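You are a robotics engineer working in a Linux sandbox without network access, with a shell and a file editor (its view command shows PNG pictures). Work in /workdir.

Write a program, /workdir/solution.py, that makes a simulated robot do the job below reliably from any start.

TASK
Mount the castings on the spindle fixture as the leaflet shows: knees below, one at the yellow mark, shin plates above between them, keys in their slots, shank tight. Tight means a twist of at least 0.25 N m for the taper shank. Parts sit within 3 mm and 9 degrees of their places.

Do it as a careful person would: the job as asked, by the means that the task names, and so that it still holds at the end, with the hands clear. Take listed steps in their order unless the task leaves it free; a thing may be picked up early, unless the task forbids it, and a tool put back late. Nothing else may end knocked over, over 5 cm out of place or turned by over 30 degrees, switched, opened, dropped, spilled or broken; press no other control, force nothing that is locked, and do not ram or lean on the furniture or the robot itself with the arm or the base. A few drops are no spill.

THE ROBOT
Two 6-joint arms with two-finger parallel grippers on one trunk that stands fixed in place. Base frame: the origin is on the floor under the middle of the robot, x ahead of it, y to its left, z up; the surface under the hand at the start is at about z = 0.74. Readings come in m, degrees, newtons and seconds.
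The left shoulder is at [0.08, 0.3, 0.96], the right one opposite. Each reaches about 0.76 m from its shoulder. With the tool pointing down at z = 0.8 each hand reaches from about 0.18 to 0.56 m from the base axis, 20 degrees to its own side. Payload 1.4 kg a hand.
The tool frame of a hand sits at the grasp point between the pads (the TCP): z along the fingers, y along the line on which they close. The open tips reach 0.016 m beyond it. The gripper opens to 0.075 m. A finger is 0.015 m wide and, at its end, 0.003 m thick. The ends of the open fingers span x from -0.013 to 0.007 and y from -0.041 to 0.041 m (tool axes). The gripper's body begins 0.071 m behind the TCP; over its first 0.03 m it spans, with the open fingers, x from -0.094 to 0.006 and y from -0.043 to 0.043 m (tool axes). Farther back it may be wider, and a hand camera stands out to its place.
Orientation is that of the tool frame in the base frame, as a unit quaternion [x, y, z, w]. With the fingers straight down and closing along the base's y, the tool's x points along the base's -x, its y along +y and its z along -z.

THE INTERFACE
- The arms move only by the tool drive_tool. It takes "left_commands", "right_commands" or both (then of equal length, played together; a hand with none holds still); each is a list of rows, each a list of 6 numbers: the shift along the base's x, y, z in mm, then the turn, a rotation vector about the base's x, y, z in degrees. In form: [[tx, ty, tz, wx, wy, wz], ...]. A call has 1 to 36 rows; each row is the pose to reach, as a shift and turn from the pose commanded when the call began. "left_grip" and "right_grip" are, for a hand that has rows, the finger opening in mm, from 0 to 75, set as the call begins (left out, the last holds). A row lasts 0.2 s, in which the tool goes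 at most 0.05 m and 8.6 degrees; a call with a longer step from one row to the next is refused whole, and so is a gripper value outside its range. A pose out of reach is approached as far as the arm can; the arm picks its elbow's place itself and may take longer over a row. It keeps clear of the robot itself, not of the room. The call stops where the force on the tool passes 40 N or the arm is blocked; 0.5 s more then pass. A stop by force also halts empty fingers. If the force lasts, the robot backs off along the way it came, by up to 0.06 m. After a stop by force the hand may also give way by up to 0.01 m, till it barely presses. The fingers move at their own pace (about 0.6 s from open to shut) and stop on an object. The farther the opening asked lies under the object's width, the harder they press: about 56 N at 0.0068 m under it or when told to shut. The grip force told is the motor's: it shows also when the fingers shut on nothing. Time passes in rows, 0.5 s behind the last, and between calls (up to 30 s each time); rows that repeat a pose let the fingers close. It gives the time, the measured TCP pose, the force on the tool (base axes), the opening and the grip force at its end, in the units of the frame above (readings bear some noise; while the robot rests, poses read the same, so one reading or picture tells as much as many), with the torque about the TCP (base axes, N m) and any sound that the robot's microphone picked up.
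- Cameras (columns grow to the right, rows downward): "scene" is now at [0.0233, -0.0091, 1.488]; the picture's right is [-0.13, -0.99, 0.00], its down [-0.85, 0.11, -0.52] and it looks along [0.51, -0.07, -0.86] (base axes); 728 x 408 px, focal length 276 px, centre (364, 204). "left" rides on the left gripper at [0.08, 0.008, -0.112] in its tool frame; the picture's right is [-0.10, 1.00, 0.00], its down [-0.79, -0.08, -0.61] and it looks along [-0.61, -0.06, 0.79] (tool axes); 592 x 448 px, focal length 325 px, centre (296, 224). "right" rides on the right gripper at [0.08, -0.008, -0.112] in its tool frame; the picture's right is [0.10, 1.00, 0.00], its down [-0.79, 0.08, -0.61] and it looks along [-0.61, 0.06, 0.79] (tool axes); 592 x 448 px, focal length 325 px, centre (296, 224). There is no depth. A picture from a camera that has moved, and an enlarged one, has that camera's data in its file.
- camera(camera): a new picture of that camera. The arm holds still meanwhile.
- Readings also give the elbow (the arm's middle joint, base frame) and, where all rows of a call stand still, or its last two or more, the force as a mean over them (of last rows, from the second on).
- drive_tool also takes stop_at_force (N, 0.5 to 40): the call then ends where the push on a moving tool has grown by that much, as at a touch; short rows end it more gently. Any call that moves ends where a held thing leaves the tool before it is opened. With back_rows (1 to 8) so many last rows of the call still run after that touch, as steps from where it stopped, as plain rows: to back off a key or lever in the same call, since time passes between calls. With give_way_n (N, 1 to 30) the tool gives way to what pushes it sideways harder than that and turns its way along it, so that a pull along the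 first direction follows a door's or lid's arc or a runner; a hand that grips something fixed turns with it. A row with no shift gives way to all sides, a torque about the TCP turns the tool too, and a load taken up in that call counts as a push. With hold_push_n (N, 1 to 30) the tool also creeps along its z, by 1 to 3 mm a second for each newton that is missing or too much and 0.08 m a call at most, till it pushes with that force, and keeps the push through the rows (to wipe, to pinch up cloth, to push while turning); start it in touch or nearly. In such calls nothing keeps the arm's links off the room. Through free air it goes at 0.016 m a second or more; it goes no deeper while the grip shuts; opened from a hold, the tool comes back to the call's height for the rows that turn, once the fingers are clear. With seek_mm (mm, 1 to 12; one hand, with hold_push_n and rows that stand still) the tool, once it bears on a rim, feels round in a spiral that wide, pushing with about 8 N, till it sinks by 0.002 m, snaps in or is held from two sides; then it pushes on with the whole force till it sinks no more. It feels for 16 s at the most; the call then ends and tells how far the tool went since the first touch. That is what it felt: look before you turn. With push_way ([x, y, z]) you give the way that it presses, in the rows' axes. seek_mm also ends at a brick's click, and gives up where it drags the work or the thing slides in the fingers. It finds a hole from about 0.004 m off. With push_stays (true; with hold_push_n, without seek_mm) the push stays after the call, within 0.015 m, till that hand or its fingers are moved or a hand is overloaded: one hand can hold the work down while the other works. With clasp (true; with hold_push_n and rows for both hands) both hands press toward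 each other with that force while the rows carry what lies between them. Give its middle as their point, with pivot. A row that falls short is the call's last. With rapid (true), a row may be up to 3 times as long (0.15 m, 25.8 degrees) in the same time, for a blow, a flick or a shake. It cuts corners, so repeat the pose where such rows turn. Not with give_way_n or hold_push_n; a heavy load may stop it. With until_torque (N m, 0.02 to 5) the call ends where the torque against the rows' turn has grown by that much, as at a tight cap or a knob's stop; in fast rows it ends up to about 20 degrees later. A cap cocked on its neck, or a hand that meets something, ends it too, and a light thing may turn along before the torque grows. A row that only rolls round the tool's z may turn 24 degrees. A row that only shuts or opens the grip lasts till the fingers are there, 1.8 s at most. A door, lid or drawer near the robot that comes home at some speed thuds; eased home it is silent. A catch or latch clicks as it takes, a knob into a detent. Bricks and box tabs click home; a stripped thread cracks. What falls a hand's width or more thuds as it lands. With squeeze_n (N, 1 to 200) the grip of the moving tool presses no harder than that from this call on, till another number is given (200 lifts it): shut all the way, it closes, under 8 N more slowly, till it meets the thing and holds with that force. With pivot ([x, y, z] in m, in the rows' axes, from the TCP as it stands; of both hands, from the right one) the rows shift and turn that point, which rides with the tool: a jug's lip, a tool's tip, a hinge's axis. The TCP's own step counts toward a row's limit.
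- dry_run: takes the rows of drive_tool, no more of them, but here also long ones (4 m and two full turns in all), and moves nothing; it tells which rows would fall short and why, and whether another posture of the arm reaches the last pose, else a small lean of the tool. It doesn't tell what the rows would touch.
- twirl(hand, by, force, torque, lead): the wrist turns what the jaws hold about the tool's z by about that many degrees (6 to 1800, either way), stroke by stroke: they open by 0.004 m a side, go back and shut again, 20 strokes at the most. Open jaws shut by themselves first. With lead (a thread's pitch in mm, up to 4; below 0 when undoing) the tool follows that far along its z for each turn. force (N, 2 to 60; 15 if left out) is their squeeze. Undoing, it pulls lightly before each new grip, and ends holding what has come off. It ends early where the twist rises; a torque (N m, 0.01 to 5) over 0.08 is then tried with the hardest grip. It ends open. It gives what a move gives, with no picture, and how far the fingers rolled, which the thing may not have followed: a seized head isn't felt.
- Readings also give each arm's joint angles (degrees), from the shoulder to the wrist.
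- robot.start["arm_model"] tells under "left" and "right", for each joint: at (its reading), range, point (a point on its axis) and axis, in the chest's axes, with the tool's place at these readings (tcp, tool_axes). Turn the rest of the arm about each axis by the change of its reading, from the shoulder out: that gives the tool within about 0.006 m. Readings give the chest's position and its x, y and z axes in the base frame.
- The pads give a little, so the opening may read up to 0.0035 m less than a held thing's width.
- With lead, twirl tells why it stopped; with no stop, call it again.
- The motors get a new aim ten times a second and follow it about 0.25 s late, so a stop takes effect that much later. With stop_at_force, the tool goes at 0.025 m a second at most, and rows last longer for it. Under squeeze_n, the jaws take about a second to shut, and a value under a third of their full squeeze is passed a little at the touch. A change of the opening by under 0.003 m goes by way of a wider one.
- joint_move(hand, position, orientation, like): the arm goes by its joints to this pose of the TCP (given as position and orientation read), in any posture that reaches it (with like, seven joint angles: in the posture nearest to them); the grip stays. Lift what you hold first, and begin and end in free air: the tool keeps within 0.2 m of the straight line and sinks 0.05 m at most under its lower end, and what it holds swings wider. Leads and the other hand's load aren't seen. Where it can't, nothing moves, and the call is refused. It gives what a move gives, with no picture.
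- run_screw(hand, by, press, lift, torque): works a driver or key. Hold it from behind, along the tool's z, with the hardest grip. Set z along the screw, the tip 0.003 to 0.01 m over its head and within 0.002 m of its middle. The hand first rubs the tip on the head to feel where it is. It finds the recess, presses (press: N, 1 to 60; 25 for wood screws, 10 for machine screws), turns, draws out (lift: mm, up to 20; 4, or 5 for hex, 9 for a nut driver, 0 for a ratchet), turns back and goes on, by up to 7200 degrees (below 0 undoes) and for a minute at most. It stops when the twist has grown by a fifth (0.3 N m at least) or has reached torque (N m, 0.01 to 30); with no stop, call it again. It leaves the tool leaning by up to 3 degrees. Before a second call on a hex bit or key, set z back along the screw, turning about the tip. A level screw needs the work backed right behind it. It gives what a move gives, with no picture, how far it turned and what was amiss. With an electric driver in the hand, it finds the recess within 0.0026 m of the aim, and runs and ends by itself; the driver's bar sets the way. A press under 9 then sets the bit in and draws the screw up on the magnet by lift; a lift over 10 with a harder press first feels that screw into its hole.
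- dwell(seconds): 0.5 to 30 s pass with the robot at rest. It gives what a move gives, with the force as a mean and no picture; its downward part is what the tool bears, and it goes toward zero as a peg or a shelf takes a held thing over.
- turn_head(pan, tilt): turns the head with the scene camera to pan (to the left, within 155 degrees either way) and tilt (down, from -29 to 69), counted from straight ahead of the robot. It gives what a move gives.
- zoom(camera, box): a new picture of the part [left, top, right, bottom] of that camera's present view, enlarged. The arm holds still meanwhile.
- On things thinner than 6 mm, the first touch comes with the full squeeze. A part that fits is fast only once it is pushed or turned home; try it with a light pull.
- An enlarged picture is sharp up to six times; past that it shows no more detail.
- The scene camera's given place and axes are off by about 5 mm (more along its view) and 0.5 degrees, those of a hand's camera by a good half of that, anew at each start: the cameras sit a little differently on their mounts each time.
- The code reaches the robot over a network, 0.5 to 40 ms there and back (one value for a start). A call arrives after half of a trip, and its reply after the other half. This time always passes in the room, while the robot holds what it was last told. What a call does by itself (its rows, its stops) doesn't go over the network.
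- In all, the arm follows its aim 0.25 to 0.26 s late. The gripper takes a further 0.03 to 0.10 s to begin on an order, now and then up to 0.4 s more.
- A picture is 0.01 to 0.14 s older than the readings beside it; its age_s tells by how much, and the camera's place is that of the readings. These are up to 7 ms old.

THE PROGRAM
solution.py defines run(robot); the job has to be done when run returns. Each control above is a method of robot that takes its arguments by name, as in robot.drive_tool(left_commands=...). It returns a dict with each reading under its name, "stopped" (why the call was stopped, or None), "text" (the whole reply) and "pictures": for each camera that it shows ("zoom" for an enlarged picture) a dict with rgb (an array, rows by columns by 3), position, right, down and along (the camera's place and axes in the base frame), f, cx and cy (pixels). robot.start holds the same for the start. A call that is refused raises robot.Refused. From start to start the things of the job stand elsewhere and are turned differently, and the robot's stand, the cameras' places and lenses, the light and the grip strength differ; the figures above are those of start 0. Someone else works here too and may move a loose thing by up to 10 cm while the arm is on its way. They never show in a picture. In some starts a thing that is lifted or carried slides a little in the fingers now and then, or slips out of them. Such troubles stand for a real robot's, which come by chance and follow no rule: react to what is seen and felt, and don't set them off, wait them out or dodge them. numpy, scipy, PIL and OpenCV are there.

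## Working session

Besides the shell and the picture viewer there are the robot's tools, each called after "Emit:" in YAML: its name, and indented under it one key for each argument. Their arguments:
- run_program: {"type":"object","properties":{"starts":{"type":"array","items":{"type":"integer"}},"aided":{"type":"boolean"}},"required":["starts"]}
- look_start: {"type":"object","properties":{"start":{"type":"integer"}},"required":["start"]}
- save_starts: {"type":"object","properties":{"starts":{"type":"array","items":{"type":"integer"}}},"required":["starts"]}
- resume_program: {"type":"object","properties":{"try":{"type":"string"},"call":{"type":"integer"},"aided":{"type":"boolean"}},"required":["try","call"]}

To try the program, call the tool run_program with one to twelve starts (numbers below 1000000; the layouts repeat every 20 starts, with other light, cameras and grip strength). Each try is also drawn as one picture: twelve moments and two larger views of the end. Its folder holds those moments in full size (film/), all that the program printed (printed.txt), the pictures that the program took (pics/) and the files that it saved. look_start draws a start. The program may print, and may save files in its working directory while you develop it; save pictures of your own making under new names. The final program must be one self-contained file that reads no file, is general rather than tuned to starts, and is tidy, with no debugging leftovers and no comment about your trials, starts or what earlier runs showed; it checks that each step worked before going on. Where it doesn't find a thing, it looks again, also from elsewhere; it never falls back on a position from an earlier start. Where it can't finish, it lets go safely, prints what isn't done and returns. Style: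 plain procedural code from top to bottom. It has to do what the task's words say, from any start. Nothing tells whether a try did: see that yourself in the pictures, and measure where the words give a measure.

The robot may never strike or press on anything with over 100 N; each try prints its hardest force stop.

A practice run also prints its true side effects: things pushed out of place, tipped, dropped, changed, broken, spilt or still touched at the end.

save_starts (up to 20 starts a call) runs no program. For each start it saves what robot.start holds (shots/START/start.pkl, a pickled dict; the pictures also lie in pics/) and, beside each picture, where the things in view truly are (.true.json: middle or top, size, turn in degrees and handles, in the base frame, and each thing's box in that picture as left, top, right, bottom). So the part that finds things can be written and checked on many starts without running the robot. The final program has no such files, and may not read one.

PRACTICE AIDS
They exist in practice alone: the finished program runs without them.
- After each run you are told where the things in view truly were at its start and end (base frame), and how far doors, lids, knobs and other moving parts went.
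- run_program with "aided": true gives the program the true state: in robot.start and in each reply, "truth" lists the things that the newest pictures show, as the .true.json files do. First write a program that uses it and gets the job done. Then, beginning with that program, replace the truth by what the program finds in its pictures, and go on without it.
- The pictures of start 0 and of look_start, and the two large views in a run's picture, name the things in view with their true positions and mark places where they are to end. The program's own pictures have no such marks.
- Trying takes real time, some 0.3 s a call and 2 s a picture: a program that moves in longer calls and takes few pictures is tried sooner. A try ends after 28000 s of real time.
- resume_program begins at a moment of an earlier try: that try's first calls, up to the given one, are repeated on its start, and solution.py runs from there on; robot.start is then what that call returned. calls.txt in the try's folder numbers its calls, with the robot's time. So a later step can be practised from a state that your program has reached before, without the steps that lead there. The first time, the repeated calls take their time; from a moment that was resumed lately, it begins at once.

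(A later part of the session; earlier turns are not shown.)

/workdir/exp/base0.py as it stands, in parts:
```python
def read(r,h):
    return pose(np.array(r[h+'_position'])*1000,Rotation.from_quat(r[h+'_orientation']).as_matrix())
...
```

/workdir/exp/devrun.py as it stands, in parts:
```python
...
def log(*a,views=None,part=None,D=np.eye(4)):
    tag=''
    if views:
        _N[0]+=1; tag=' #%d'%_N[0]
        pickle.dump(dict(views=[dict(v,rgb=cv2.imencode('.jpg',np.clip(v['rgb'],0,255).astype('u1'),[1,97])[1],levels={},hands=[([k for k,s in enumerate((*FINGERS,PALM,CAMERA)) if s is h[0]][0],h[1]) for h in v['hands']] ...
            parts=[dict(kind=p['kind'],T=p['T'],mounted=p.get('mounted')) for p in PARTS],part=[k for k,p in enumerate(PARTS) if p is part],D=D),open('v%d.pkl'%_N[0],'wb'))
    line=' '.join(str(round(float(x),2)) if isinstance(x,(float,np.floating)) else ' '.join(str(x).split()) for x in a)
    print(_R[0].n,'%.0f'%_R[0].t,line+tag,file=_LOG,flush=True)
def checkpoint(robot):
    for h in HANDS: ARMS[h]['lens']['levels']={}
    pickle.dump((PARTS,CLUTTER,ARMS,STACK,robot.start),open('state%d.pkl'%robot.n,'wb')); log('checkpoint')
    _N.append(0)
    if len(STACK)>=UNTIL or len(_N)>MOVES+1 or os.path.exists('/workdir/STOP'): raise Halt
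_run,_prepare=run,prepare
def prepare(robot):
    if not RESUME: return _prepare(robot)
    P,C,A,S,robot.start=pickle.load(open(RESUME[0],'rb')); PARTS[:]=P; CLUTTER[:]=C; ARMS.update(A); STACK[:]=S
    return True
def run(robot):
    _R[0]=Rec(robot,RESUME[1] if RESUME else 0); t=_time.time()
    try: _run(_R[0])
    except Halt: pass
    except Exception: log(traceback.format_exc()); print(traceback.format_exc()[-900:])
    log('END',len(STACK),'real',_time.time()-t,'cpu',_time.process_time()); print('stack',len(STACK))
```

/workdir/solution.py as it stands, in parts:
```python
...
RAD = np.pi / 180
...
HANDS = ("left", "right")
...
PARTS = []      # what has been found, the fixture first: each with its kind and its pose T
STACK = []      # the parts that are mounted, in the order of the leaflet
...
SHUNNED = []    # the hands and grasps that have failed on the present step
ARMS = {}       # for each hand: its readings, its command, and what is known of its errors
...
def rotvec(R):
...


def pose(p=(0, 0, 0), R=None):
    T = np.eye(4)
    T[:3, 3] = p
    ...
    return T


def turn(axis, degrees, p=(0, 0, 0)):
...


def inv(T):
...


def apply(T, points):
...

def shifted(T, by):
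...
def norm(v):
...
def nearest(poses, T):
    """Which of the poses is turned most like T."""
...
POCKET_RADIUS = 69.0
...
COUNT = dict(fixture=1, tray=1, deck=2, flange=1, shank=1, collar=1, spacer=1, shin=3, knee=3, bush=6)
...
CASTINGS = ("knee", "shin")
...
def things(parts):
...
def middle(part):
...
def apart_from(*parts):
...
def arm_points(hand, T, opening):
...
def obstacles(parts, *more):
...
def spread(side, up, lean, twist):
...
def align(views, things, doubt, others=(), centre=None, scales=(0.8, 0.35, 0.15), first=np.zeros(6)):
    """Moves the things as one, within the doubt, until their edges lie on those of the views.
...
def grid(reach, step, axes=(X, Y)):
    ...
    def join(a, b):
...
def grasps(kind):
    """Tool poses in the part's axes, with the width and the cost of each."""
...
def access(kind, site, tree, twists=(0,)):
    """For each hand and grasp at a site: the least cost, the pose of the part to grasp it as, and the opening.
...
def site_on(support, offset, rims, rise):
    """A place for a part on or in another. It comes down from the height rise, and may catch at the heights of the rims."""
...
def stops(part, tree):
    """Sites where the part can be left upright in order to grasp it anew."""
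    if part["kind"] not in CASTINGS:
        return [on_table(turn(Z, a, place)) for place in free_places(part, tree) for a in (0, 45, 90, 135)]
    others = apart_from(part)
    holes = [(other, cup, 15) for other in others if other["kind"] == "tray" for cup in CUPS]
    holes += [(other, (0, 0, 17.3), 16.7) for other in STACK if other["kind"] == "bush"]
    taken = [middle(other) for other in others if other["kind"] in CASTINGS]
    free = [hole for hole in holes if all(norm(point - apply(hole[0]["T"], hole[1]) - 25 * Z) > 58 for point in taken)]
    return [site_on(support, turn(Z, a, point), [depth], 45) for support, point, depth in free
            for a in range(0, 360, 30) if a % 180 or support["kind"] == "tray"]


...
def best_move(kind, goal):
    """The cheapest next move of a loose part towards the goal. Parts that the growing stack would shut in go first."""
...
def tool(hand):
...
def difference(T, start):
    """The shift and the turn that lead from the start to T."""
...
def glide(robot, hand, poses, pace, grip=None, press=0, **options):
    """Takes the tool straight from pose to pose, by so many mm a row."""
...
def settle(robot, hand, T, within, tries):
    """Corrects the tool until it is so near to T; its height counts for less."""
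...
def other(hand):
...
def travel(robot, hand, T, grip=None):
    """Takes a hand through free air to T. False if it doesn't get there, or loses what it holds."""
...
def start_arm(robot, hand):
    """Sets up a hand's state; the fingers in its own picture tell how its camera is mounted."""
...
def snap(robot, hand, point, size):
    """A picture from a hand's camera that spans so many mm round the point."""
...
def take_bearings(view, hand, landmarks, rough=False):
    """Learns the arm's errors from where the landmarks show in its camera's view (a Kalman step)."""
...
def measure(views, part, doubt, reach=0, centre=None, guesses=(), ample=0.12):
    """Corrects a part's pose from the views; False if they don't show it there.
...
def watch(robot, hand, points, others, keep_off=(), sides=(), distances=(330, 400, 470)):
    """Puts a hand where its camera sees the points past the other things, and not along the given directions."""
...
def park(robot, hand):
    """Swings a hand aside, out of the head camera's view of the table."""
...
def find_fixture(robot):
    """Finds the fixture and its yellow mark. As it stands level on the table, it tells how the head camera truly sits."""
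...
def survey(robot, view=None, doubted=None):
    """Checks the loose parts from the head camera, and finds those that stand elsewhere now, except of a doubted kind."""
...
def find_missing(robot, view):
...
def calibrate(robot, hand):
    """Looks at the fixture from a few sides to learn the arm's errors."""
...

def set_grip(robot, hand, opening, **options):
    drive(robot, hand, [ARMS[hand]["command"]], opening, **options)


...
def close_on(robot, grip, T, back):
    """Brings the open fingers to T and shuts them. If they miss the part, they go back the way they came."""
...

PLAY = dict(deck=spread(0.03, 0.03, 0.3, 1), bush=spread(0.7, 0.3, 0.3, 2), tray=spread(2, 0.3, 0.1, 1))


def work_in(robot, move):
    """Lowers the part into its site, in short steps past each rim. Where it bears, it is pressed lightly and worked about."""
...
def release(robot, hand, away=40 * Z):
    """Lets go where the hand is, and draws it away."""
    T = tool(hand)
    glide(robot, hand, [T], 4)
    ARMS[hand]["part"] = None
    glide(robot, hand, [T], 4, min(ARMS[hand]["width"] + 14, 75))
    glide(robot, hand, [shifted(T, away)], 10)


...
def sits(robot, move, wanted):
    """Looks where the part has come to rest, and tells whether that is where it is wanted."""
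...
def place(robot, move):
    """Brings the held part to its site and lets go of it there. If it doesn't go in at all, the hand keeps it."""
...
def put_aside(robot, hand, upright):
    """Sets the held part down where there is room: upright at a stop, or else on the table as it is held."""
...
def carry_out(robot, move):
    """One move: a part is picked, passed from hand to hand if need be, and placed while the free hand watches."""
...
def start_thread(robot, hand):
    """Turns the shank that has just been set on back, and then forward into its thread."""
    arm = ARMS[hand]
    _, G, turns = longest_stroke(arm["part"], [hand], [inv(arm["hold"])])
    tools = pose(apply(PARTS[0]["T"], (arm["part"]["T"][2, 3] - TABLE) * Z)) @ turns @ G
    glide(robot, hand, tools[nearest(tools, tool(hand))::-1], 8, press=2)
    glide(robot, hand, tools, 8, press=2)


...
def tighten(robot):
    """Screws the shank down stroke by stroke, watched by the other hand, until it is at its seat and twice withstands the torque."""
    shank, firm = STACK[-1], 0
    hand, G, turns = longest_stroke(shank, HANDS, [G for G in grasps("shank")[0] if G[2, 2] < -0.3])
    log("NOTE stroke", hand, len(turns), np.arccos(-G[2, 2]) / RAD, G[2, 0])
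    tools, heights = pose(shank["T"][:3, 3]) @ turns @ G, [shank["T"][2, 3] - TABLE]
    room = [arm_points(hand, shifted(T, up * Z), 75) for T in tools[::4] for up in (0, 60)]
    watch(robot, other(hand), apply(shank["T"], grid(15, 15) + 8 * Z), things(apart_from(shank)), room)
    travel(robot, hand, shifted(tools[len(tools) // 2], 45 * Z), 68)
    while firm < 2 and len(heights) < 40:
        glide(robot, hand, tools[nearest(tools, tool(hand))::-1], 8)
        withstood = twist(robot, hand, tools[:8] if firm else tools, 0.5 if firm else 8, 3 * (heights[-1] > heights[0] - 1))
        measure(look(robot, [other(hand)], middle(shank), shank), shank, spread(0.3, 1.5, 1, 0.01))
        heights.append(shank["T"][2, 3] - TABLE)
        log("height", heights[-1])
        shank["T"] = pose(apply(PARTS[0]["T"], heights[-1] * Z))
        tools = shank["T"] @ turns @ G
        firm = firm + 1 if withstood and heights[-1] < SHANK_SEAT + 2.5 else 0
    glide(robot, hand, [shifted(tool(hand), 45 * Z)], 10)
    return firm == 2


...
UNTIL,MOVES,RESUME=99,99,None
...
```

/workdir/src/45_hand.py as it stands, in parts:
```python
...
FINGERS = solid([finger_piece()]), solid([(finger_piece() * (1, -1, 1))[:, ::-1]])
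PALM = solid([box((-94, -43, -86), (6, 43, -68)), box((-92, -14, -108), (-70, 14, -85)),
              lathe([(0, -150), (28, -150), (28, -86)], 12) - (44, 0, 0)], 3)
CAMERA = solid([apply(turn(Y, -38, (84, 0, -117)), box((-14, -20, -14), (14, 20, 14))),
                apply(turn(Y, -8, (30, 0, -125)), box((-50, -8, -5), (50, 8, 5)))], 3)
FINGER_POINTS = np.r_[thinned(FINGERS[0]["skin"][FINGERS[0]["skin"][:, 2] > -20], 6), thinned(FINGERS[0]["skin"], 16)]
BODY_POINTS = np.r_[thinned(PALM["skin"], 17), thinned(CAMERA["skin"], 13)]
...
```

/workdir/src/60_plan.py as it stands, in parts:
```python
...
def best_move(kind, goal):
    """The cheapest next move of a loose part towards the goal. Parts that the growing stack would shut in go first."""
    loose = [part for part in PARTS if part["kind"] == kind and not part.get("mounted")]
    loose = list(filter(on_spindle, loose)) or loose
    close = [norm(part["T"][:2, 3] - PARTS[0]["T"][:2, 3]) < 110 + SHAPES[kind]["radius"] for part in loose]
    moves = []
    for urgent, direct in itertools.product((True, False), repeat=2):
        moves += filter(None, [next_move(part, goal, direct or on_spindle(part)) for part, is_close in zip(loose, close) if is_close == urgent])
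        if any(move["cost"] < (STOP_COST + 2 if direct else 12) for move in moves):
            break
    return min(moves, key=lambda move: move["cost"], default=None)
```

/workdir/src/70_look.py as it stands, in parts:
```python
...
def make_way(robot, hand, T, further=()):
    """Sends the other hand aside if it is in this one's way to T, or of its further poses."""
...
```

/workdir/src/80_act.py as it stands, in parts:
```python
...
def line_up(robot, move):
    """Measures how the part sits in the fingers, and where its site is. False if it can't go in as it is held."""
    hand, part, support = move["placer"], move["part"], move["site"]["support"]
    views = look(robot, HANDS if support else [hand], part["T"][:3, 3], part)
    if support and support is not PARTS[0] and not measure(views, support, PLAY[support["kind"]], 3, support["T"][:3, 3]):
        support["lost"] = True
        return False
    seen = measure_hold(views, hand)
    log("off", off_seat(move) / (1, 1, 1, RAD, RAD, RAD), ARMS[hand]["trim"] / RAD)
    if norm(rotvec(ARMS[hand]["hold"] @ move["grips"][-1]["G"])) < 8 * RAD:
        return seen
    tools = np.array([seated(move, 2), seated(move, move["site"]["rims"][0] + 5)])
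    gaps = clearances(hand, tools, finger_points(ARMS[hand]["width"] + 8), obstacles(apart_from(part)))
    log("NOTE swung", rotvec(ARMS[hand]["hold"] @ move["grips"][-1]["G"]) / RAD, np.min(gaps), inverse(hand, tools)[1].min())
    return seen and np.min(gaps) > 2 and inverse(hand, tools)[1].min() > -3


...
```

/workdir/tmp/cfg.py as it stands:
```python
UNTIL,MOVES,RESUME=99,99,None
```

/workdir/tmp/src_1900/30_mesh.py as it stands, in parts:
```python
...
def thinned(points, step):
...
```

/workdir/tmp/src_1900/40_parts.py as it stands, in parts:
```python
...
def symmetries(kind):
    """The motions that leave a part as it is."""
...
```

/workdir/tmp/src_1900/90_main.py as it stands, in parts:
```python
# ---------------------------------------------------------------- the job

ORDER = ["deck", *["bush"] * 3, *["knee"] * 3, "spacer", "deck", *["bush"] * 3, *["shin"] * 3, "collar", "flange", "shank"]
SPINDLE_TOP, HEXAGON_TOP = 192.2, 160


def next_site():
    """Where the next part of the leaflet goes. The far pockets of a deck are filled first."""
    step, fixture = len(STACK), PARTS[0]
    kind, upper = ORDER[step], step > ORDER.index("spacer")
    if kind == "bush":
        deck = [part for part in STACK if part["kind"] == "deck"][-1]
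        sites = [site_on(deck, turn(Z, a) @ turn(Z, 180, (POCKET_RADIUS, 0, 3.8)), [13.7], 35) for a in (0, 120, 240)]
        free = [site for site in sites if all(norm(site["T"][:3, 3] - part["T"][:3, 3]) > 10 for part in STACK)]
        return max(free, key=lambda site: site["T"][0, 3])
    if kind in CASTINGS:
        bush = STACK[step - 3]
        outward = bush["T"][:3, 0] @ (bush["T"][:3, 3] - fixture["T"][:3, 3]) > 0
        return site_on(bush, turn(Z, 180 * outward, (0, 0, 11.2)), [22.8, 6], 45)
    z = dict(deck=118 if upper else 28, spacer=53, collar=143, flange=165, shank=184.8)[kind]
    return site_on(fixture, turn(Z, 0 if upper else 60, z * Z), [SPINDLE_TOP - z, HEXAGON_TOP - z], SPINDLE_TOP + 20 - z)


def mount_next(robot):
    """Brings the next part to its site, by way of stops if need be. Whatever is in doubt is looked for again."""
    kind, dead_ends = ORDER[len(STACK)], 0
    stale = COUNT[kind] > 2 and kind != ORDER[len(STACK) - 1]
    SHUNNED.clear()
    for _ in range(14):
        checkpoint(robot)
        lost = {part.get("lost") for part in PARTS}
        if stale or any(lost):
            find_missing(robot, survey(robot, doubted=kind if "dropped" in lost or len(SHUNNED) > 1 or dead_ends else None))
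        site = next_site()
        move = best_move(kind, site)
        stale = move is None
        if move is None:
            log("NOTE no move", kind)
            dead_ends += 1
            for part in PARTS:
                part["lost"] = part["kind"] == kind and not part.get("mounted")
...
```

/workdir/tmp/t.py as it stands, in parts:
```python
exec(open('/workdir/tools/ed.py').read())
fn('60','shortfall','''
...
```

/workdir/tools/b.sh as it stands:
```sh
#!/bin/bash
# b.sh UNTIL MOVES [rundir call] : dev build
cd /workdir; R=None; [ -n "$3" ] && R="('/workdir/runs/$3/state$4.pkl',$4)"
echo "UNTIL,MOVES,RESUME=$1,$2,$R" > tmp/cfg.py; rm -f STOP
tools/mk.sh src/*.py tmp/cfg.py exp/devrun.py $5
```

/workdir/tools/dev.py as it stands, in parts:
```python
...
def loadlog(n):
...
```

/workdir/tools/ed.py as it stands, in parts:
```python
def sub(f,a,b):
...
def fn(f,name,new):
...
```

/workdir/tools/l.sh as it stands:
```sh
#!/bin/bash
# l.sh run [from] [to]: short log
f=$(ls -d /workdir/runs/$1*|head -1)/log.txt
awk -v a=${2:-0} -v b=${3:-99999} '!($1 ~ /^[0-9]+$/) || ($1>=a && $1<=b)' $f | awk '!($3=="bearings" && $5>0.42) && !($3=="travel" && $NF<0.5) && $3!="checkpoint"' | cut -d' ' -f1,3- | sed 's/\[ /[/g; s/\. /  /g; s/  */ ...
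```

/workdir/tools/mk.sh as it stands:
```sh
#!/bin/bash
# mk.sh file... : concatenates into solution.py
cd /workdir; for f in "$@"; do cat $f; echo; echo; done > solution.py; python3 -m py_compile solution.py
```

```bash
cd /workdir && cat > tmp/e.py <<'E'
exec(open('/workdir/tools/ed.py').read())
sub('80','''    if support and support is not PARTS[0] and not measure(views, support, PLAY[support["kind"]], 3, support["T"][:3, 3]):''',
'''    if support and support is not PARTS[0] and not measure(views, support, *PLAY[support["kind"]], support["T"][:3, 3]):''')
sub('80','''

PLAY = dict(deck=spread(0.03, 0.03, 0.3, 1), bush=spread(0.7, 0.3, 0.3, 2), tray=spread(2, 0.3, 0.1, 1))
''','')
sub('80','''def set_grip(''','''# How much a part that bears others may have shifted, and how far around it is sought.
PLAY = dict(deck=(spread(0.03, 0.03, 0.3, 1), 0), bush=(spread(0.7, 0.3, 0.3, 2), 0), tray=(spread(2, 0.3, 0.1, 1), 10))


def set_grip(''')
fn('80','look','''
def follow_decks(views, leaving_out):
    """A deck has some play on the hexagon: measures how each has turned, with all that it bears. True if that is much."""
    turned = False
    for deck in [part for part in STACK if part and part["kind"] == "deck"]:
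        places = [(part, apply(inv(deck["T"]), middle(part))) for part in apart_from(PARTS[0], leaving_out)]
        group = [part for part, place in places if norm(place[:2]) < 80 and 0 < place[2] < 62]
        D, share, _ = align(views, things(group), spread(0.01, 0.01, 0.01, 1.5), things(apart_from(*group)), deck["T"][:3, 3], (1.3, 0.6, 0.3))
        if abs(rotvec(D)[2]) > 0.3 * RAD: log("deck", share, rotvec(D)[2] / RAD, (rotvec(D @ deck["T"] @ inv(PARTS[0]["T"]))[2] / RAD + 30) % 60 - 30)
        if share > 0.33:
            turned |= abs(rotvec(D)[2]) > 0.4 * RAD
            for part in group:
                part["T"] = D @ part["T"]
    return turned


def look(robot, hands, point, leaving_out=None, size=200):
    """Views of the point from the hands' cameras, set right on the parts around it."""
    views = [snap(robot, hand, point, size) for hand in hands]
    near_stack = norm(point[:2] - PARTS[0]["T"][:2, 3]) < 90
    for _ in range(3):
        for view, hand in zip(views, hands):
            take_bearings(view, hand, [part for part in apart_from(leaving_out) if part.get("mounted") or not near_stack])
        if not (near_stack and follow_decks(views, leaving_out)):
            break
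    return views
''')
sub('60','''    others = apart_from(part)
    holes''','''    others = [other for other in apart_from(part) if not other.get("lost")]
    holes''')
sub('85','''    room = [arm_points(hand, shifted(T, up * Z), 75) for T in tools[::4] for up in (0, 60)]
    watch(robot, other(hand), apply(shank["T"], grid(15, 15) + 8 * Z), things(apart_from(shank)), room)
    travel(robot, hand, shifted(tools[len(tools) // 2], 45 * Z), 68)
''','''    hover = shifted(tools[len(tools) // 2], 45 * Z)
    make_way(robot, hand, hover)
    if not travel(robot, hand, hover, 68):
        return False
    watch(robot, other(hand), apply(shank["T"], grid(15, 15) + 8 * Z), things(apart_from(shank)), [*tools[::4], *pose(60 * Z) @ tools[::4]])
''')
sub('85','''    glide(robot, hand, tools[nearest(tools, tool(hand))::-1], 8, press=2)''','''    make_way(robot, hand, tool(hand), [*tools, *pose(45 * Z) @ tools])
    glide(robot, hand, tools[nearest(tools, tool(hand))::-1], 8, press=2)''')
open('/workdir/src/90_main.py','w').write('''# ---------------------------------------------------------------- the job

SPINDLE_TOP, HEXAGON_TOP = 192.2, 160
DECKS = [step for step, kind in enumerate(ORDER) if kind == "deck"]


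def site_for(step):
    """Where the part of this step of the leaflet goes. The far pockets of a deck are filled first."""
    kind, fixture, upper = ORDER[step], PARTS[0], step >= DECKS[1]
    if kind == "bush":
        pockets = [turn(Z, a) @ turn(Z, 180, (POCKET_RADIUS, 0, 3.8)) for a in (0, 120, 240)]
        pockets.sort(key=lambda T: -(site_for(DECKS[upper])["T"] @ T)[0, 3])
        return site_on(STACK[DECKS[upper]], pockets[step - DECKS[upper] - 1], [13.7], 35)
    if kind in CASTINGS:
        bush = STACK[step - 3]
        outward = bush["T"][:3, 0] @ (bush["T"][:3, 3] - fixture["T"][:3, 3]) > 0
        return site_on(bush, turn(Z, 180 * outward, (0, 0, 11.2)), [22.8, 6], 45)
    z = dict(deck=118 if upper else 28, spacer=53, collar=143, flange=165, shank=184.8)[kind]
    return site_on(fixture, turn(Z, 0 if upper else 60, z * Z), [SPINDLE_TOP - z, HEXAGON_TOP - z], SPINDLE_TOP + 20 - z)


def inspect(robot):
    """Both hands look the stack over. A casting or a bare bush that has left its place counts as loose again."""
    centre = apply(PARTS[0]["T"], 100 * Z)
    for hand in HANDS:
        watch(robot, hand, centre + np.r_[grid(80, 80), [-70 * Z, 70 * Z]], [], sides=[X])
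    views = look(robot, HANDS, centre, size=260)
    for step, part in reversed(list(enumerate(STACK))):
        if part:
            part["lost"] = False
            if part["kind"] in CASTINGS or part["kind"] == "bush" and not STACK[step + 3]:
                site = site_for(step)
                if not sits(robot, part, site, site["T"], views):
                    part["mounted"], STACK[step] = False, None


def centre_deck(robot, step):
    """Turns a deck to the middle of its play on the hexagon, by one of its pockets."""
    deck, site = STACK[step], site_for(step) | dict(rise=0)
    G, widths, _ = grasps("deck")
    for _ in range(3):
        log("NOTE deck yaw", step, difference(deck["T"], site["T"])[5] / RAD)
        if abs(difference(deck["T"], site["T"])[5]) < 0.9 * RAD:
            return
        costs, poses, openings = access("deck", site, obstacles(apart_from(deck)))
        costs[:, widths < widths.max()] = np.inf
        h, g = np.unravel_index(costs.argmin(), costs.shape)
        hand, T = HANDS[h], poses[h, g] @ G[g]
        log("NOTE centre", hand, costs.min(), T[:3, 3], T[:3, 2])
        make_way(robot, hand, T @ pose(-50 * Z), [T])
        if np.isinf(costs.min()) or not travel(robot, hand, T @ pose(-50 * Z), openings[h, g]):
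            return
        look(robot, [hand], T[:3, 3], size=260)
        if close_on(robot, dict(hand=hand, width=widths[g], opening=openings[h, g]), T, -T[:3, 2]):
            settle(robot, hand, T, 0.8, 3)
            release(robot, hand, -50 * T[:3, 2])
        inspect(robot)


def mount_next(robot):
    """Brings the next part to its site, by way of stops if need be. Whatever is in doubt is looked for again. False if it gives up."""
    step, dead_ends = STACK.index(None), 0
    kind = ORDER[step]
    stale = COUNT[kind] > 2 and kind != ORDER[step - 1]
    SHUNNED.clear()
    for _ in range(14):
        checkpoint(robot)
        if any(part.get("lost") == "dropped" or part.get("lost") and part.get("mounted") for part in PARTS):
            inspect(robot)
        if STACK.index(None) < step:
            return True
        lost = {part.get("lost") for part in PARTS}
        if stale or any(lost):
            find_missing(robot, survey(robot, doubted=kind if "dropped" in lost or len(SHUNNED) > 1 or dead_ends else None))
        site = site_for(step)
        move = best_move(kind, site)
        stale = move is None
        if move is None:
            log("NOTE no move", kind)
            dead_ends += 1
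            for part in PARTS:
                part["lost"] = part["kind"] == kind and not part.get("mounted")
        else:
            log("MOVE", step, kind, ">".join(g["hand"][0] for g in move["grips"]), "goal" if move["site"] is site else "stop", move["cost"], move["grips"][0]["width"], middle(move["part"]), "tilt", np.arccos(-(move["end"] @ move["grips"][-1]["G"])[2, 2]) / RAD)
            if not carry_out(robot, move):
                log("NOTE failed")
                SHUNNED.extend((grip["hand"], grip["G"]) for grip in move["grips"])
            elif move["site"] is site:
                move["part"]["mounted"], STACK[step] = True, move["part"]
                return True
        if dead_ends > 2 or any(ARMS[hand]["part"] for hand in HANDS):
            break
    return False


def assemble(robot):
    """Mounts part after part. A deck that has been filled is looked over and centred."""
    for _ in range(2 * len(ORDER)):
        if None not in STACK or not mount_next(robot):
            return
        for step in DECKS:
            if all(STACK[:step + 7]) and not STACK[step + 7]:
                inspect(robot)
                centre_deck(robot, step)


def prepare(robot):
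    for hand in HANDS:
        start_arm(robot, hand)
    view = find_fixture(robot)
    if view:
        survey(robot, view)
        for hand in HANDS:
            calibrate(robot, hand)
        find_missing(robot, view)
    return view is not None


def run(robot):
    cv2.setNumThreads(1)
    if not prepare(robot):
        print("Nothing is done: the fixture wasn't found.")
        return
    assemble(robot)
    tight = all(STACK) and tighten(robot)
    if tight:
        inspect(robot)
        assemble(robot)
        for step in DECKS:
            centre_deck(robot, step)
    for hand in HANDS:
        if ARMS[hand]["part"]:
            put_aside(robot, hand, False)
        park(robot, hand)
    if not all(STACK):
        print("Not mounted:", ", ".join(kind for kind, part in zip(ORDER, STACK) if not part))
    if not tight:
        print("Not done: the shank isn't tight.")
''')
sub('80','''    glide(robot, hand, [T], 4, min(ARMS[hand]["width"] + 14, 75))''','''    glide(robot, hand, [T], 4, min(ARMS[hand]["opening"] + 14, 75))''')
sub('/workdir/exp/devrun.py','len(STACK)>=UNTIL','sum(map(bool,STACK))>=UNTIL')
sub('/workdir/exp/devrun.py','STACK[:]=S','STACK[:len(S)]=S')
sub('/workdir/exp/devrun.py',"log('END',len(STACK),","log('END',sum(map(bool,STACK)),")
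sub('/workdir/exp/devrun.py',"print('stack',len(STACK))","print('stack',sum(map(bool,STACK)))")
E
python3 tmp/e.py; tools/b.sh 99 99 023_start20 659; python3 -m pyflakes solution.py 2>/dev/null | head; python3 -c "
import solution"
```

```text
(no output)
```

```bash
cd /workdir && cat > tmp/e.py <<'E'
exec(open('/workdir/tools/ed.py').read())
sub('60','''    loose = list(filter(on_spindle, loose)) or loose
''','''    loose = [part for part in loose if norm(middle(part)[:2] - goal["T"][:2, 3]) < 25] or loose
''')
sub('60','''towards the goal. Parts that the growing stack would shut in go first."""''','''towards the goal.

    One that blocks the goal goes first, then those that the growing stack would shut in."""''')
sub('/workdir/exp/devrun.py','''STACK[:len(S)]=S
''','''STACK[:len(S)]=S
    for k in DECKS:
        if STACK[k]: c=STACK[k]['T']@symmetries('deck'); STACK[k]['T']=c[nearest(c,site_for(k)['T'])]
''')
E
python3 tmp/e.py; tools/b.sh 99 99 023_start20 659; python3 -c "import solution"
```

```text
(no output)
```

Emit:
resume_program:
  try: "023_start20"
  call: 659
  aided: true

```text
start 20: the program ran to its end; ended at 1360 s after 129 calls; force stops 4, the hardest at 45 N; side effects: none; picture: runs/024_start20/film.png
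truly, at the start (base frame, m): star deck middle [0.568, -0.209, 0.752], turned -88.0 degrees; socket bush middle [0.307, -0.024, 0.757], turned -69.0 degrees; small knee casting middle [0.554, 0.277, 0.78], turned -33.0 degrees; socket bush middle [0.606, 0.016, 0.757], turned 54.0 degrees; small knee casting middle [0.592, 0.23, 0.781], turned -89.0 degrees; socket bush middle [0.393, -0.11, 0.757], turned 143.0 degrees; small knee casting middle [0.592, 0.144, 0.781], turned -83.0 degrees; star deck middle [0.624, -0.462, 0.752], turned 99.0 degrees; socket bush middle [0.434, 0.271, 0.757], turned -43.0 degrees; small shin plate middle [0.511, 0.314, 0.77], turned -99.0 degrees; socket bush middle [0.48, 0.055, 0.757], turned 52.0 degrees; small shin plate middle [0.511, 0.229, 0.77], turned -80.0 degrees; socket bush middle [0.395, -0.17, 0.757], turned 162.0 degrees; small shin plate middle [0.512, 0.144, 0.77], turned -83.0 degrees; spacer tube middle [0.317, -0.126, 0.772], turned -148.0 degrees; collar middle [0.423, -0.252, 0.751], turned -154.0 degrees
truly, at the end (base frame, m): star deck middle [0.505, -0.111, 0.782], turned 33.0 degrees; socket bush middle [0.43, -0.103, 0.791], turned -87.0 degrees; small knee casting middle [0.411, 0.028, 0.772], turned 61.0 degrees; socket bush middle [0.464, -0.042, 0.881], turned 31.0 degrees; small knee casting middle [0.535, -0.159, 0.819], turned 33.0 degrees; socket bush middle [0.529, -0.039, 0.791], turned 153.0 degrees; small knee casting middle [0.529, -0.038, 0.819], turned 153.0 degrees; star deck middle [0.491, -0.089, 0.872], turned -149.0 degrees; socket bush middle [0.566, -0.1, 0.881], turned -89.0 degrees; small shin plate middle [0.567, -0.099, 0.898], turned 93.0 degrees; socket bush middle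 [0.465, -0.159, 0.881], turned -29.0 degrees; small shin plate middle [0.465, -0.161, 0.898], turned -30.0 degrees; socket bush middle [0.535, -0.158, 0.791], turned -147.0 degrees; small shin plate middle [0.463, -0.04, 0.898], turned -147.0 degrees; spacer tube middle [0.498, -0.101, 0.827], turned -130.0 degrees; collar middle [0.498, -0.1, 0.896], turned -124.0 degrees
Not mounted: knee
stack 17
```

```bash
cd /workdir; tools/l.sh 024_start20 | grep -vE " (grip|down|settled|pick off|lifted) " | cut -c1-150
```

```text
659 MOVE 17 shank r goal 0.0 41.4 [350.3 -366.8 764.5] tilt 25.0
661 measure shank 0.82 [0.1 -0 -0 ] [-0.2 -0.3 -3.1] #1
663 width 39.4 41.4 [-0.6 -0.1 1 ]
665 watch left 3.26 3.26
668 deck 0.63 0.45 1.69
668 measure shank 0.71 [-0.6 -0.1 0.4] [-1.1 1.2 0.5] #2
668 off [-2.6 0.7 16.5 -0.9 1.3 0 ] [-0.2 0.9 -1.8 -0 0.1 -0.2]
678 deck 0.57 -1.03 0.64
678 measure shank 0.68 [-0.4 -0.6 -2.4] [-0 -0.3 -0.7] #3
678 PLACED shank [-0.3 -0.6 -2.4] [-0 -0.3 -0.7]
678 NOTE stroke right 31 50.0 -0.77
679 watch left 2.48 13.47
684 stroke 39.3 [-0.9 1.2 -1.5 -0.3 -0.2 -0.8] [0.13, -0.14, 0.09] [-7.0, -9.0, -0.2]
686 deck 0.63 1.29 1.97
686 measure shank 0.74 [-0.5 -0.2 -0.6] [-0.6 -0.5 -0 ] #4
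686 height 181.76
690 stroke 38.8 [-0.8 0.6 -0.3 -0.8 -0.3 0.1] [0.13, 0.09, 0.05] [-2.8, -6.2, 0.8]
692 measure shank 0.75 [-0.6 -0.2 -0.6] [-0.4 -0.5 0 ] #5
692 height 181.18
695 stroke 38.9 [-0.2 -0.3 0.3 -0.8 -0.4 0.2] [-0.04, -0.02, 0.02] [-3.6, -6.1, -1.5]
697 measure shank 0.74 [-0.7 -0.2 -0.7] [-0.4 -0.5 -0 ] #6
697 height 180.43
700 stroke 38.6 [-0.7 0.3 0.1 -0.3 -0.4 -0 ] [0.16, 0.04, 0.06] [-4.9, -7.3, -2.8]
702 measure shank 0.75 [-0.7 -0.2 -0.7] [-0.5 -0.4 -0 ] #7
702 height 179.76
705 stroke 38.4 [-0.3 0.4 -0.1 -0.1 -0.4 -0.2] [0.02, -0.06, 0.03] [4.3, 4.4, -0.2]
707 measure shank 0.77 [-0.8 -0.2 -0.7] [-0.1 -0.4 -0 ] #8
707 height 179.04
710 stroke 38.4 [0.1 -0.8 -0.1 -0.5 -0.4 -0.7] [0.2, -0.15, 0.02] [-5.4, -7.2, -3.1]
712 measure shank 0.78 [-0.8 -0.2 -0.8] [0.2 -0.3 -0 ] #9
712 height 178.27
715 stroke 38.2 [0.3 -0.7 0.1 -0.6 -0.2 -0.3] [0.27, 0.15, 0.03] [-5.4, -8.3, -4.0]
717 deck 0.57 -0.42 1.29
717 measure shank 0.74 [-0.8 -0.2 -0.7] [0.2 -0.4 -0 ] #10
717 height 177.59
720 stroke 38.5 [-0.3 -0.2 -1 -0.1 -0.2 -0.5] [0.31, 0.1, 0.11] [-7.2, -9.3, -2.6]
722 measure shank 0.72 [-0.9 -0.2 -0.5] [-0.1 -0.5 -0 ] #11
722 height 177.05
725 !! drive_tool stopped in row 20 (right hand): the torque grew by the amount asked; the command []
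725 stroke 38.4 [-1 -1.6 0.7 -0.1 -0.2 14.2] [-0.08, 0.18, -0.2] [3.6, 4.1, 2.2]
726 NOTE wound [0.59, -0.22, 0.32]
728 deck 0.51 -0.59 0.85
728 measure shank 0.69 [-1 -0.2 -0.4] [-0.1 -0.4 -0 ] #12
728 height 176.63
733 !! drive_tool stopped in row 3 (right hand): the torque grew by the amount asked; the commande []
733 stroke 39.3 [3.6 -0.9 0.5 -0 -0 34.3] [0.17, -0.32, -0.27] [-5.8, 0.9, -0.1]
734 NOTE wound [-0.29, 0.62, 0.87]
736 deck 0.6 0.4 1.45
736 measure shank 0.62 [-0.8 -0.2 0.2] [-0.1 -0.3 -0 ] #13
736 height 176.85
737 watch left 2.51 6.54
738 watch right 3.01 inf
741 measure shin 0.67 [1.2 -0.3 1.1] [-1 0.2 0.9] #14
741 PLACED shin [1.1 -0.6 1.1] [-1 0.2 0.9]
741 measure shin 0.69 [0.8 -0.3 1 ] [0.3 -0.1 -2.6] #15
741 PLACED shin [0.8 -0.2 1 ] [0.3 -0.1 -2.6]
741 measure shin 0.65 [-0 0.2 1 ] [0.2 -0.5 1.1] #16
741 PLACED shin [0.2 0.2 1 ] [0.2 -0.5 1.1]
741 measure knee 0.63 [-0.9 -0.8 1 ] [-0.2 -4.4 -0.4] #17
741 PLACED knee [1.7 -0.9 1.1] [-0.2 -4.4 -0.4]
741 measure knee 0.62 [1.3 2.4 1 ] [-2.2 3.4 -2.7] #18
741 PLACED knee [-0.6 1.2 1 ] [-2.2 3.4 -2.7]
741 measure knee 0.61 [0.4 -0.8 0.5] [4.4 1 -1.9] #19
741 PLACED knee [-0.1 1.8 0.6] [4.4 1 -1.9]
741 NOTE deck yaw 0 1.76
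741 NOTE centre right 0.99 [427.8 -87.5 782.4] [0.8 0 -0.6]
748 width 45.7 33.0 [1.4 1.6 3.6]
750 watch left 2.02 2.02
750 watch right 3.09 inf
753 measure shin 0.68 [1.5 0.6 1 ] [-0.3 0 1.9] #20
753 PLACED shin [1.5 0.5 1 ] [-0.3 0 1.9]
753 measure shin 0.67 [0.8 -0.6 1 ] [0.2 -0.2 -3.3] #21
753 PLACED shin [0.9 -0.6 1 ] [0.2 -0.2 -3.3]
753 measure shin 0.66 [0.2 0.2 1 ] [0.1 -0.5 1.1] #22
753 PLACED shin [0.3 0.3 0.9] [0.1 -0.5 1.1]
753 measure knee 0.62 [-0.9 0.1 0.9] [-0.2 -4.4 -0.2] #23
753 PLACED knee [1.7 -0 1 ] [-0.2 -4.4 -0.2]
753 measure knee 0.59 [1.3 2.2 0.8] [-3.1 4 -2.7] #24
753 PLACED knee [-1 0.5 0.9] [-3.1 4 -2.7]
753 measure knee 0.61 [0.6 -0.9 0.5] [4 0.7 -1.5] #25
753 PLACED knee [0.2 1.5 0.6] [4 0.7 -1.5]
753 NOTE deck yaw 0 1.75
753 NOTE centre right 0.88 [427.8 -87.5 782.4] [0.8 0 -0.6]
756 !! drive_tool stopped in row 7 (right hand): the force on the tool passed its limit at 40 N (t []
760 width 45.5 33.0 [0.7 -1.3 0.3]
762 watch left 2.02 2.02
762 watch right 3.09 inf
765 measure shin 0.67 [1.5 0.2 1 ] [-0.7 0.1 1.4] #26
765 PLACED shin [1.5 -0.1 1 ] [-0.7 0.1 1.4]
765 measure shin 0.68 [0.5 -0.6 1.1] [0.1 -0.1 -3.2] #27
765 PLACED shin [0.6 -0.6 1.1] [0.1 -0.1 -3.2]
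765 measure shin 0.65 [0.1 0.3 1 ] [0.1 -0.6 1 ] #28
765 PLACED shin [0.4 0.3 1 ] [0.1 -0.6 1 ]
765 measure knee 0.2 [-4 3.1 1.1] [1.5 8.9 -1.7] #29
766 watch right 3.31 4.51
769 watch right 5.71 6.8
772 watch right 5.62 9.17
775 measure knee 0.22 [0.7 1.5 3.4] [-2.4 -2.5 -4.8] #30
775 PLACED knee [0 0 0.] [0 0 0.]
775 measure knee 0.61 [1.4 2.6 0.9] [-2.6 3.7 -2.6] #31
775 PLACED knee [-0.7 1.2 0.9] [-2.6 3.7 -2.6]
775 measure knee 0.62 [0.6 -0.9 0.5] [4.1 0.6 -1.9] #32
775 PLACED knee [0.3 1.5 0.6] [4.1 0.6 -1.9]
775 measure bush 0.61 [-0.6 -0.4 0.2] [-0 -4 -0.] #33
775 PLACED bush [0.6 -0.4 0.2] [-0 -4 -0.]
775 NOTE deck yaw 0 1.87
775 NOTE centre right 1.53 [427.8 -87.5 782.4] [0.8 0 -0.6]
777 deck 0.55 -0.31 1.56
778 !! drive_tool stopped in row 6 (right hand): the force on the tool passed its limit at 40 N (t []
779 !! drive_tool stopped in row 5 (right hand): the force on the tool passed its limit at 44 N (t []
780 !! drive_tool stopped in row 3 (right hand): the force on the tool passed its limit at 45 N (t []
782 watch left 3.03 10.73
783 watch right 3.09 inf
786 deck 0.44 0.3 1.86
786 measure shin 0.69 [1.6 1 1.1] [0.2 0.2 2.1] #34
786 PLACED shin [1.6 1.1 1 ] [0.2 0.2 2.1]
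786 measure shin 0.68 [0.9 0.3 0.9] [0.9 -0.1 -1.4] #35
786 PLACED shin [1 0.7 0.9] [0.9 -0.1 -1.4]
786 measure shin 0.68 [0.1 0 0.9] [0.2 -0.6 1.1] #36
786 PLACED shin [0.3 0.1 0.9] [0.2 -0.6 1.1]
786 measure knee 0.63 [1.3 2.5 0.9] [-2.7 4 -2.9] #37
786 PLACED knee [-1 1 1.] [-2.7 4 -2.9]
786 measure knee 0.6 [0.4 -0.8 0.3] [3.4 0.5 -1.9] #38
786 PLACED knee [0.2 1.1 0.3] [3.4 0.5 -1.9]
786 measure bush 0.75 [0.6 -0.1 -0.5] [0.2 0.2 -0.1] #39
786 PLACED bush [0.5 0 -0.5] [0.2 0.2 -0.1]
786 NOTE deck yaw 8 0.24
788 END 17 real 444.01 cpu 19.92
```

```bash
cd /workdir && awk '($1>=741 && $1<=750 || $1>=753 && $1<=762 || $1>=775 && $1<=782) && $3!="measure" && $3!="PLACED"' runs/024_start20/log.txt | cut -c1-150; cat > tmp/q.py <<'E'
exec(open('/workdir/tools/dev.py').read())
L=loadlog((24,20))
for n,name,kw,o,dt in L:
    if n in (*range(742,750),*range(754,762),*range(776,782)) and 'right_position' in o:
        print(n,name,{k:(len(v),np.round(v[-1])) if 'comm' in k else v for k,v in kw.items()},o['right_position'],o['right_contact_force'],o['right_grip_width'],o['right_joint angles'])
E
timeout 100 python3 tmp/q.py | cut -c1-250
```

```text
741 1270 bearings left 0.6 [-0.8 0.3 0.2] [0.2 0. 0.1] reach 4.46
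741 1270 bearings right 0.57 [-0. -0.2 -0.2] [-0.2 0.2 0.2] reach 6.17
741 1270 NOTE deck yaw 0 1.76
741 1270 NOTE centre right 0.99 [427.8 -87.5 782.4] [ 0.8 0. -0.6]
741 1270 travel right [386.8 -87.9 811.1] lack 0.0 0.31
741 1270 travel right [386.8 -87.9 811.1] lack 0.0 0.31
743 1275 bearings right 0.58 [-0.9 -0.6 0.6] [ 0.3 0.3 -0. ] reach 5.3
747 1280 pick off [1.1 1.9 3. ]
748 1281 width 45.7 33.0 [1.4 1.6 3.6]
750 1284 watch left 2.02 2.02
750 1284 watch right 3.09 inf
750 1284 travel right [ 430.9 -284.7 1017.4] lack 0.0 0.36
750 1284 travel right [ 430.9 -284.7 1017.4] lack 0.0 0.36
753 1289 bearings left 0.62 [0.5 0.2 0.9] [ 0. -0.1 0. ] reach 1.9
753 1289 bearings right 0.58 [-0.2 0. -0.2] [-0.3 0.1 0.2] reach 5.93
753 1289 NOTE deck yaw 0 1.75
753 1289 NOTE centre right 0.88 [427.8 -87.5 782.4] [ 0.8 0. -0.6]
753 1289 travel right [386.8 -87.9 811.1] lack 0.0 0.3
753 1289 travel right [386.8 -87.9 811.1] lack 0.0 0.3
755 1295 bearings right 0.62 [-1.4 0.5 0.5] [ 0.2 0.2 -0.2] reach 4.94
756 1297 !! drive_tool stopped in row 7 (right hand): the force on the tool passed its limit at 40 N (t []
759 1300 pick off [ 0.3 -0.1 -0. ]
760 1302 width 45.5 33.0 [ 0.7 -1.3 0.3]
762 1305 watch left 2.02 2.02
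762 1305 watch right 3.09 inf
762 1305 travel right [ 430.9 -284.7 1017.4] lack 0.0 0.34
762 1305 travel right [ 430.9 -284.7 1017.4] lack 0.0 0.34
775 1326 NOTE deck yaw 0 1.87
775 1326 NOTE centre right 1.53 [427.8 -87.5 782.4] [ 0.8 0. -0.6]
775 1326 travel right [386.8 -87.9 811.1] lack 0.0 0.22
775 1326 travel right [386.8 -87.9 811.1] lack 0.0 0.22
777 1330 bearings right 0.55 [-1.5 -1.9 -1.9] [-0.2 0.3 -0.2] reach 4.25
777 1330 deck 0.55 -0.31 1.56
778 1331 !! drive_tool stopped in row 6 (right hand): the force on the tool passed its limit at 40 N (t []
779 1333 !! drive_tool stopped in row 5 (right hand): the force on the tool passed its limit at 44 N (t []
780 1334 !! drive_tool stopped in row 3 (right hand): the force on the tool passed its limit at 45 N (t []
781 1336 pick off [25.6 0.6 0.7]
782 1338 watch left 3.03 10.73
782 1338 travel left [ 466.4 120.7 1017.4] lack 0.0 0.0
782 1338 travel left [ 466.4 120.7 1017.4] lack 0.0 0.0
742 drive_tool {'right_commands': (16, array([ -39.,  192., -207.,    6.,  -10.,  -70.])), 'right_grip': 49.0} [0.3868, -0.0992, 0.8143] [-2.7, -0.2, 1.4] 0.0488 [43.2, 19.1, 0.0, 141.9, -27.0, 124.2, 26.8]
744 drive_tool {'right_commands': (7, array([ 42.,   3., -26.,   1.,  -0.,  -0.]))} [0.4091, -0.1049, 0.78] [-13.0, -1.4, 5.7] 0.0488 [39.6, 28.7, 0.0, 138.0, -32.0, 121.5, 23.4]
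745 drive_tool {'right_commands': (2, array([11.,  2.,  3.,  2., -1., -1.]))} [0.4305, -0.1047, 0.7813] [-2.4, -1.9, 1.7] 0.0488 [37.3, 30.8, 0.0, 135.4, -34.2, 120.6, 24.0]
746 drive_tool {'right_commands': (2, array([-6.,  5.,  6.,  0., -0.,  1.]))} [0.4332, -0.0946, 0.7893] [1.1, 0.4, -1.5] 0.0488 [38.2, 30.4, 0.0, 134.9, -35.1, 120.5, 23.8]
747 drive_tool {'right_commands': (2, array([-7., -4., -4., -1.,  1.,  0.]))} [0.427, -0.0971, 0.788] [1.2, 1.4, -1.4] 0.0488 [38.4, 29.6, 0.0, 136.0, -34.6, 120.5, 23.8]
748 drive_tool {'right_commands': (1, array([0., 0., 0., 0., 0., 0.])), 'right_grip': 0.0} [0.4272, -0.0975, 0.7885] [-0.1, 1.0, -0.6] 0.0457 [38.4, 29.5, 0.0, 136.0, -34.3, 120.6, 23.7]
749 drive_tool {'right_commands': (1, array([0., 0., 0., 0., 0., 0.])), 'right_grip': 49.0} [0.4267, -0.0971, 0.7884] [0.7, -1.4, -0.7] 0.0488 [38.5, 29.5, 0.0, 136.0, -34.3, 120.7, 23.8]
754 drive_tool {'right_commands': (16, array([ -43.,  192., -207.,    5.,  -10.,  -70.])), 'right_grip': 49.0} [0.3849, -0.1014, 0.8123] [-1.0, -0.2, 2.4] 0.0487 [43.2, 19.3, 0.0, 142.8, -28.3, 124.5, 26.8]
756 drive_tool {'right_commands': (7, array([ 42.,   4., -26.,   1.,  -0.,  -0.]))} [0.4063, -0.1043, 0.7842] [-0.2, -0.1, 0.0] 0.0487 [40.2, 27.7, 0.0, 138.2, -31.0, 122.6, 24.0]
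757 drive_tool {'right_commands': (7, array([33.,  7., -0.,  5., -2., -1.]))} [0.4398, -0.0983, 0.7866] [-1.2, -0.8, 0.7] 0.0485 [36.9, 31.2, 0.0, 134.2, -35.3, 119.7, 24.6]
758 drive_tool {'right_commands': (2, array([-14.,  -2.,   1.,  -2.,   1.,   1.]))} [0.4276, -0.0998, 0.7839] [0.5, 0.8, 1.6] 0.0487 [38.1, 30.4, 0.0, 135.8, -34.7, 120.6, 23.9]
759 drive_tool {'right_commands': (2, array([-1.,  2.,  2., -1., -0.,  0.]))} [0.4257, -0.0987, 0.7852] [-0.1, -0.2, -0.2] 0.0485 [38.6, 30.1, 0.0, 135.8, -34.1, 121.1, 23.5]
760 drive_tool {'right_commands': (1, array([0., 0., 0., 0., 0., 0.])), 'right_grip': 0.0} [0.4261, -0.1, 0.7855] [-0.6, -0.1, -0.1] 0.0455 [38.6, 30.1, 0.0, 135.7, -33.9, 121.5, 23.4]
761 drive_tool {'right_commands': (1, array([0., 0., 0., 0., 0., 0.])), 'right_grip': 49.0} [0.4259, -0.0996, 0.7854] [1.0, 0.2, -1.1] 0.0484 [38.6, 30.1, 0.0, 135.7, -33.9, 121.4, 23.4]
776 drive_tool {'right_commands': (6, array([  40.,   16., -115.,    0.,  -10.,  -10.])), 'right_grip': 49.0} [0.3923, -0.0888, 0.8225] [-0.5, -1.8, 2.3] 0.0489 [43.4, 18.8, 0.0, 141.7, -29.4, 123.6, 27.9]
778 drive_tool {'right_commands': (7, array([ 42.,   2., -29.,   0.,   0.,   0.]))} [0.4061, -0.0935, 0.7985] [-0.6, 0.8, 1.8] 0.0489 [40.9, 25.1, 0.0, 139.1, -31.9, 121.4, 25.3]
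779 drive_tool {'right_commands': (8, array([ 32., -11., -17.,  -1.,  -0.,  -2.]))} [0.4055, -0.0955, 0.7968] [-0.6, 0.6, 0.3] 0.0489 [41.1, 25.3, 0.0, 138.6, -30.8, 121.9, 23.9]
780 drive_tool {'right_commands': (8, array([ 45., -11., -16.,   2.,  -2.,  -4.]))} [0.4052, -0.0979, 0.7955] [-0.3, 1.0, 0.6] 0.0489 [41.0, 25.4, 0.0, 138.2, -29.7, 122.0, 22.6]
781 drive_tool {'right_commands': (8, array([ 47.,  -6., -14.,   6.,  -3.,  -5.]))} [0.4506, -0.1004, 0.7844] [-7.6, -0.3, 3.6] 0.0489 [35.8, 33.1, 0.0, 133.1, -37.7, 119.6, 23.7]
```

```bash
cd /workdir
cat tmp/plan.py; cat > tmp/q.py <<'E'
exec(open('/workdir/tools/dev.py').read())
print(len(FINGER_POINTS),len(BODY_POINTS),len(FINGERS[0]['skin']),len(PALM['skin']),len(CAMERA['skin']))
print('max miss',cKDTree(FINGER_POINTS).query(FINGERS[0]['skin'])[0].max(),cKDTree(BODY_POINTS).query(np.r_[PALM['skin'],CAMERA['skin']])[0].max())
for s in (5,6,8): print(s,len(thinned(FINGERS[0]['skin'],s)),len(thinned(np.r_[PALM['skin'],CAMERA['skin']],s)))
E
timeout 100 python3 tmp/q.py; time timeout 300 python3 tmp/plan.py 1 | tail -30
```

```text
exec(open('/workdir/tools/dev.py').read())
from multiprocessing import Pool
def f(n):
    _,P,C=pickle.load(open(f'tmp/lay{n}.pkl','rb')); PARTS[:]=P; CLUTTER[:]=[C]; STACK[:]=[]; out=n+':'; t=time.time()
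    if missing('knee') and os.path.exists(f'tmp/knee{n}.pkl'): PARTS.append(pickle.load(open(f'tmp/knee{n}.pkl','rb')))
    for _ in range(40):
        if len(STACK)==len(ORDER): break
        site=next_site(); kind=ORDER[len(STACK)]; m=best_move(kind,site)
        if m is None: out+=' NONE '+kind; break
        goal=m['site'] is site
        if not goal or m['cost']>3 or m['part']['T'][2,2]<.9:
            out+=' | %d%s %s%s %.1f w%.0f tilt%.0f>%.0f %s'%(len(STACK),m['part']['kind'][:3],'>'.join(g['hand'][0] for g in m['grips']),'',m['cost'],m['grips'][0]['width'],np.arccos(-(m['grips'][0]['T']@m['grips'][0]['G'])[2,2])/RAD,np.arccos(-(m['end']@m['grips'][-1]['G'])[2,2])/RAD,'goal' if goal else (m['site']['support'] or dict(kind='table'))['kind'])
        m['part']['T']=m['end']
        if goal: m['part']['mounted']=True; STACK.append(m['part'])
    return out+' (%.0fs)'%(time.time()-t)
for o in Pool(2).imap(f,sys.argv[1:]): print(o)
118 240 1554 4567 1272
max miss 15.909610579132018 17.267854016439937
5 560 2112
6 385 1598
8 194 808multiprocessing.pool.RemoteTraceback: 
"""
Traceback (most recent call last):
  File "/workdir/tmp/plan.py", line 8, in f
    site=next_site(); kind=ORDER[len(STACK)]; m=best_move(kind,site)
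         ^^^^^^^^^
NameError: name 'next_site' is not defined. Did you mean: 'next_move'?
"""

The above exception was the direct cause of the following exception:

Traceback (most recent call last):
  File "/workdir/tmp/plan.py", line 16, in <module>
    for o in Pool(2).imap(f,sys.argv[1:]): print(o)
             ~~~~~~~~~~~~^^^^^^^^^^^^^^^^
NameError: name 'next_site' is not defined

real	0m0.475s
user	0m0.407s
sys	0m0.071s
```

```bash
cd /workdir && cat > tmp/e.py <<'E'
exec(open('/workdir/tools/ed.py').read())
sub('/workdir/tmp/plan.py',"STACK[:]=[];","STACK[:]=[None]*18;")
sub('/workdir/tmp/plan.py',"if len(STACK)==len(ORDER): break","if all(STACK): break")
sub('/workdir/tmp/plan.py',"site=next_site(); kind=ORDER[len(STACK)];","step=STACK.index(None); site=site_for(step); kind=ORDER[step];")
sub('/workdir/tmp/plan.py',"%(len(STACK),","%(step,")
sub('/workdir/tmp/plan.py',"STACK.append(m['part'])","STACK[step]=m['part']; m['part']['T']=site['T']")
E
python3 tmp/e.py; ls tmp/lay*.pkl; timeout 550 python3 tmp/plan.py 0 2 3 7 8 13 15 16
```

```text
tmp/lay0.pkl
tmp/lay1.pkl
tmp/lay10.pkl
tmp/lay11.pkl
tmp/lay13.pkl
tmp/lay15.pkl
tmp/lay16.pkl
tmp/lay17.pkl
tmp/lay2.pkl
tmp/lay3.pkl
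tmp/lay4.pkl
tmp/lay5.pkl
tmp/lay6.pkl
tmp/lay7.pkl
tmp/lay8.pkl
tmp/lay9.pkl
0: | 0dec r 5.7 w18 tilt15>15 table | 4kne l 4.5 w51 tilt30>30 bush | 5kne l 4.3 w51 tilt30>30 tray | 6kne l>r 8.1 w10 tilt21>45 goal | 9bus r 3.2 w19 tilt55>55 goal | 12shi l 3.3 w37 tilt30>30 bush (83s)
2: | 4kne l 4.3 w51 tilt35>35 bush | 5kne r 5.6 w51 tilt60>60 bush | 6kne r 11.0 w51 tilt62>15 bush | 11bus l 20.6 w19 tilt58>58 goal | 12shi l 3.7 w59 tilt58>58 bush (57s)
3: | 1bus l 6.5 w19 tilt35>35 table | 4kne l 7.5 w51 tilt30>30 bush | 4kne r 4.5 w51 tilt30>30 bush | 11bus l 5.3 w19 tilt50>50 goal | 12shi l 3.2 w37 tilt15>15 bush (73s)
7: | 4kne l 6.8 w48 tilt35>35 tray | 5kne l 4.3 w51 tilt45>45 bush (56s)
8: | 4kne l 5.5 w48 tilt5>5 bush | 10bus r 7.2 w19 tilt58>58 goal | 11bus l 9.5 w24 tilt45>45 goal (50s)
13: | 4kne l 4.3 w51 tilt30>30 bush | 5kne l 8.3 w51 tilt30>30 bush | 5kne l 4.1 w48 tilt70>70 goal | 6kne l>r 8.2 w10 tilt22>45 goal | 12shi l 3.3 w37 tilt20>20 bush (66s)
15: | 4kne l 7.7 w51 tilt30>30 bush | 4kne r 4.7 w51 tilt30>30 bush | 5kne l 4.3 w51 tilt30>30 bush | 6kne l 18.1 w51 tilt51>10 bush | 12shi l 3.4 w37 tilt15>15 bush (69s)
16: | 4kne l 7.3 w51 tilt45>45 bush | 4kne r 3.9 w48 tilt40>40 goal | 5kne l 4.3 w51 tilt30>30 bush NONE knee (36s)
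```

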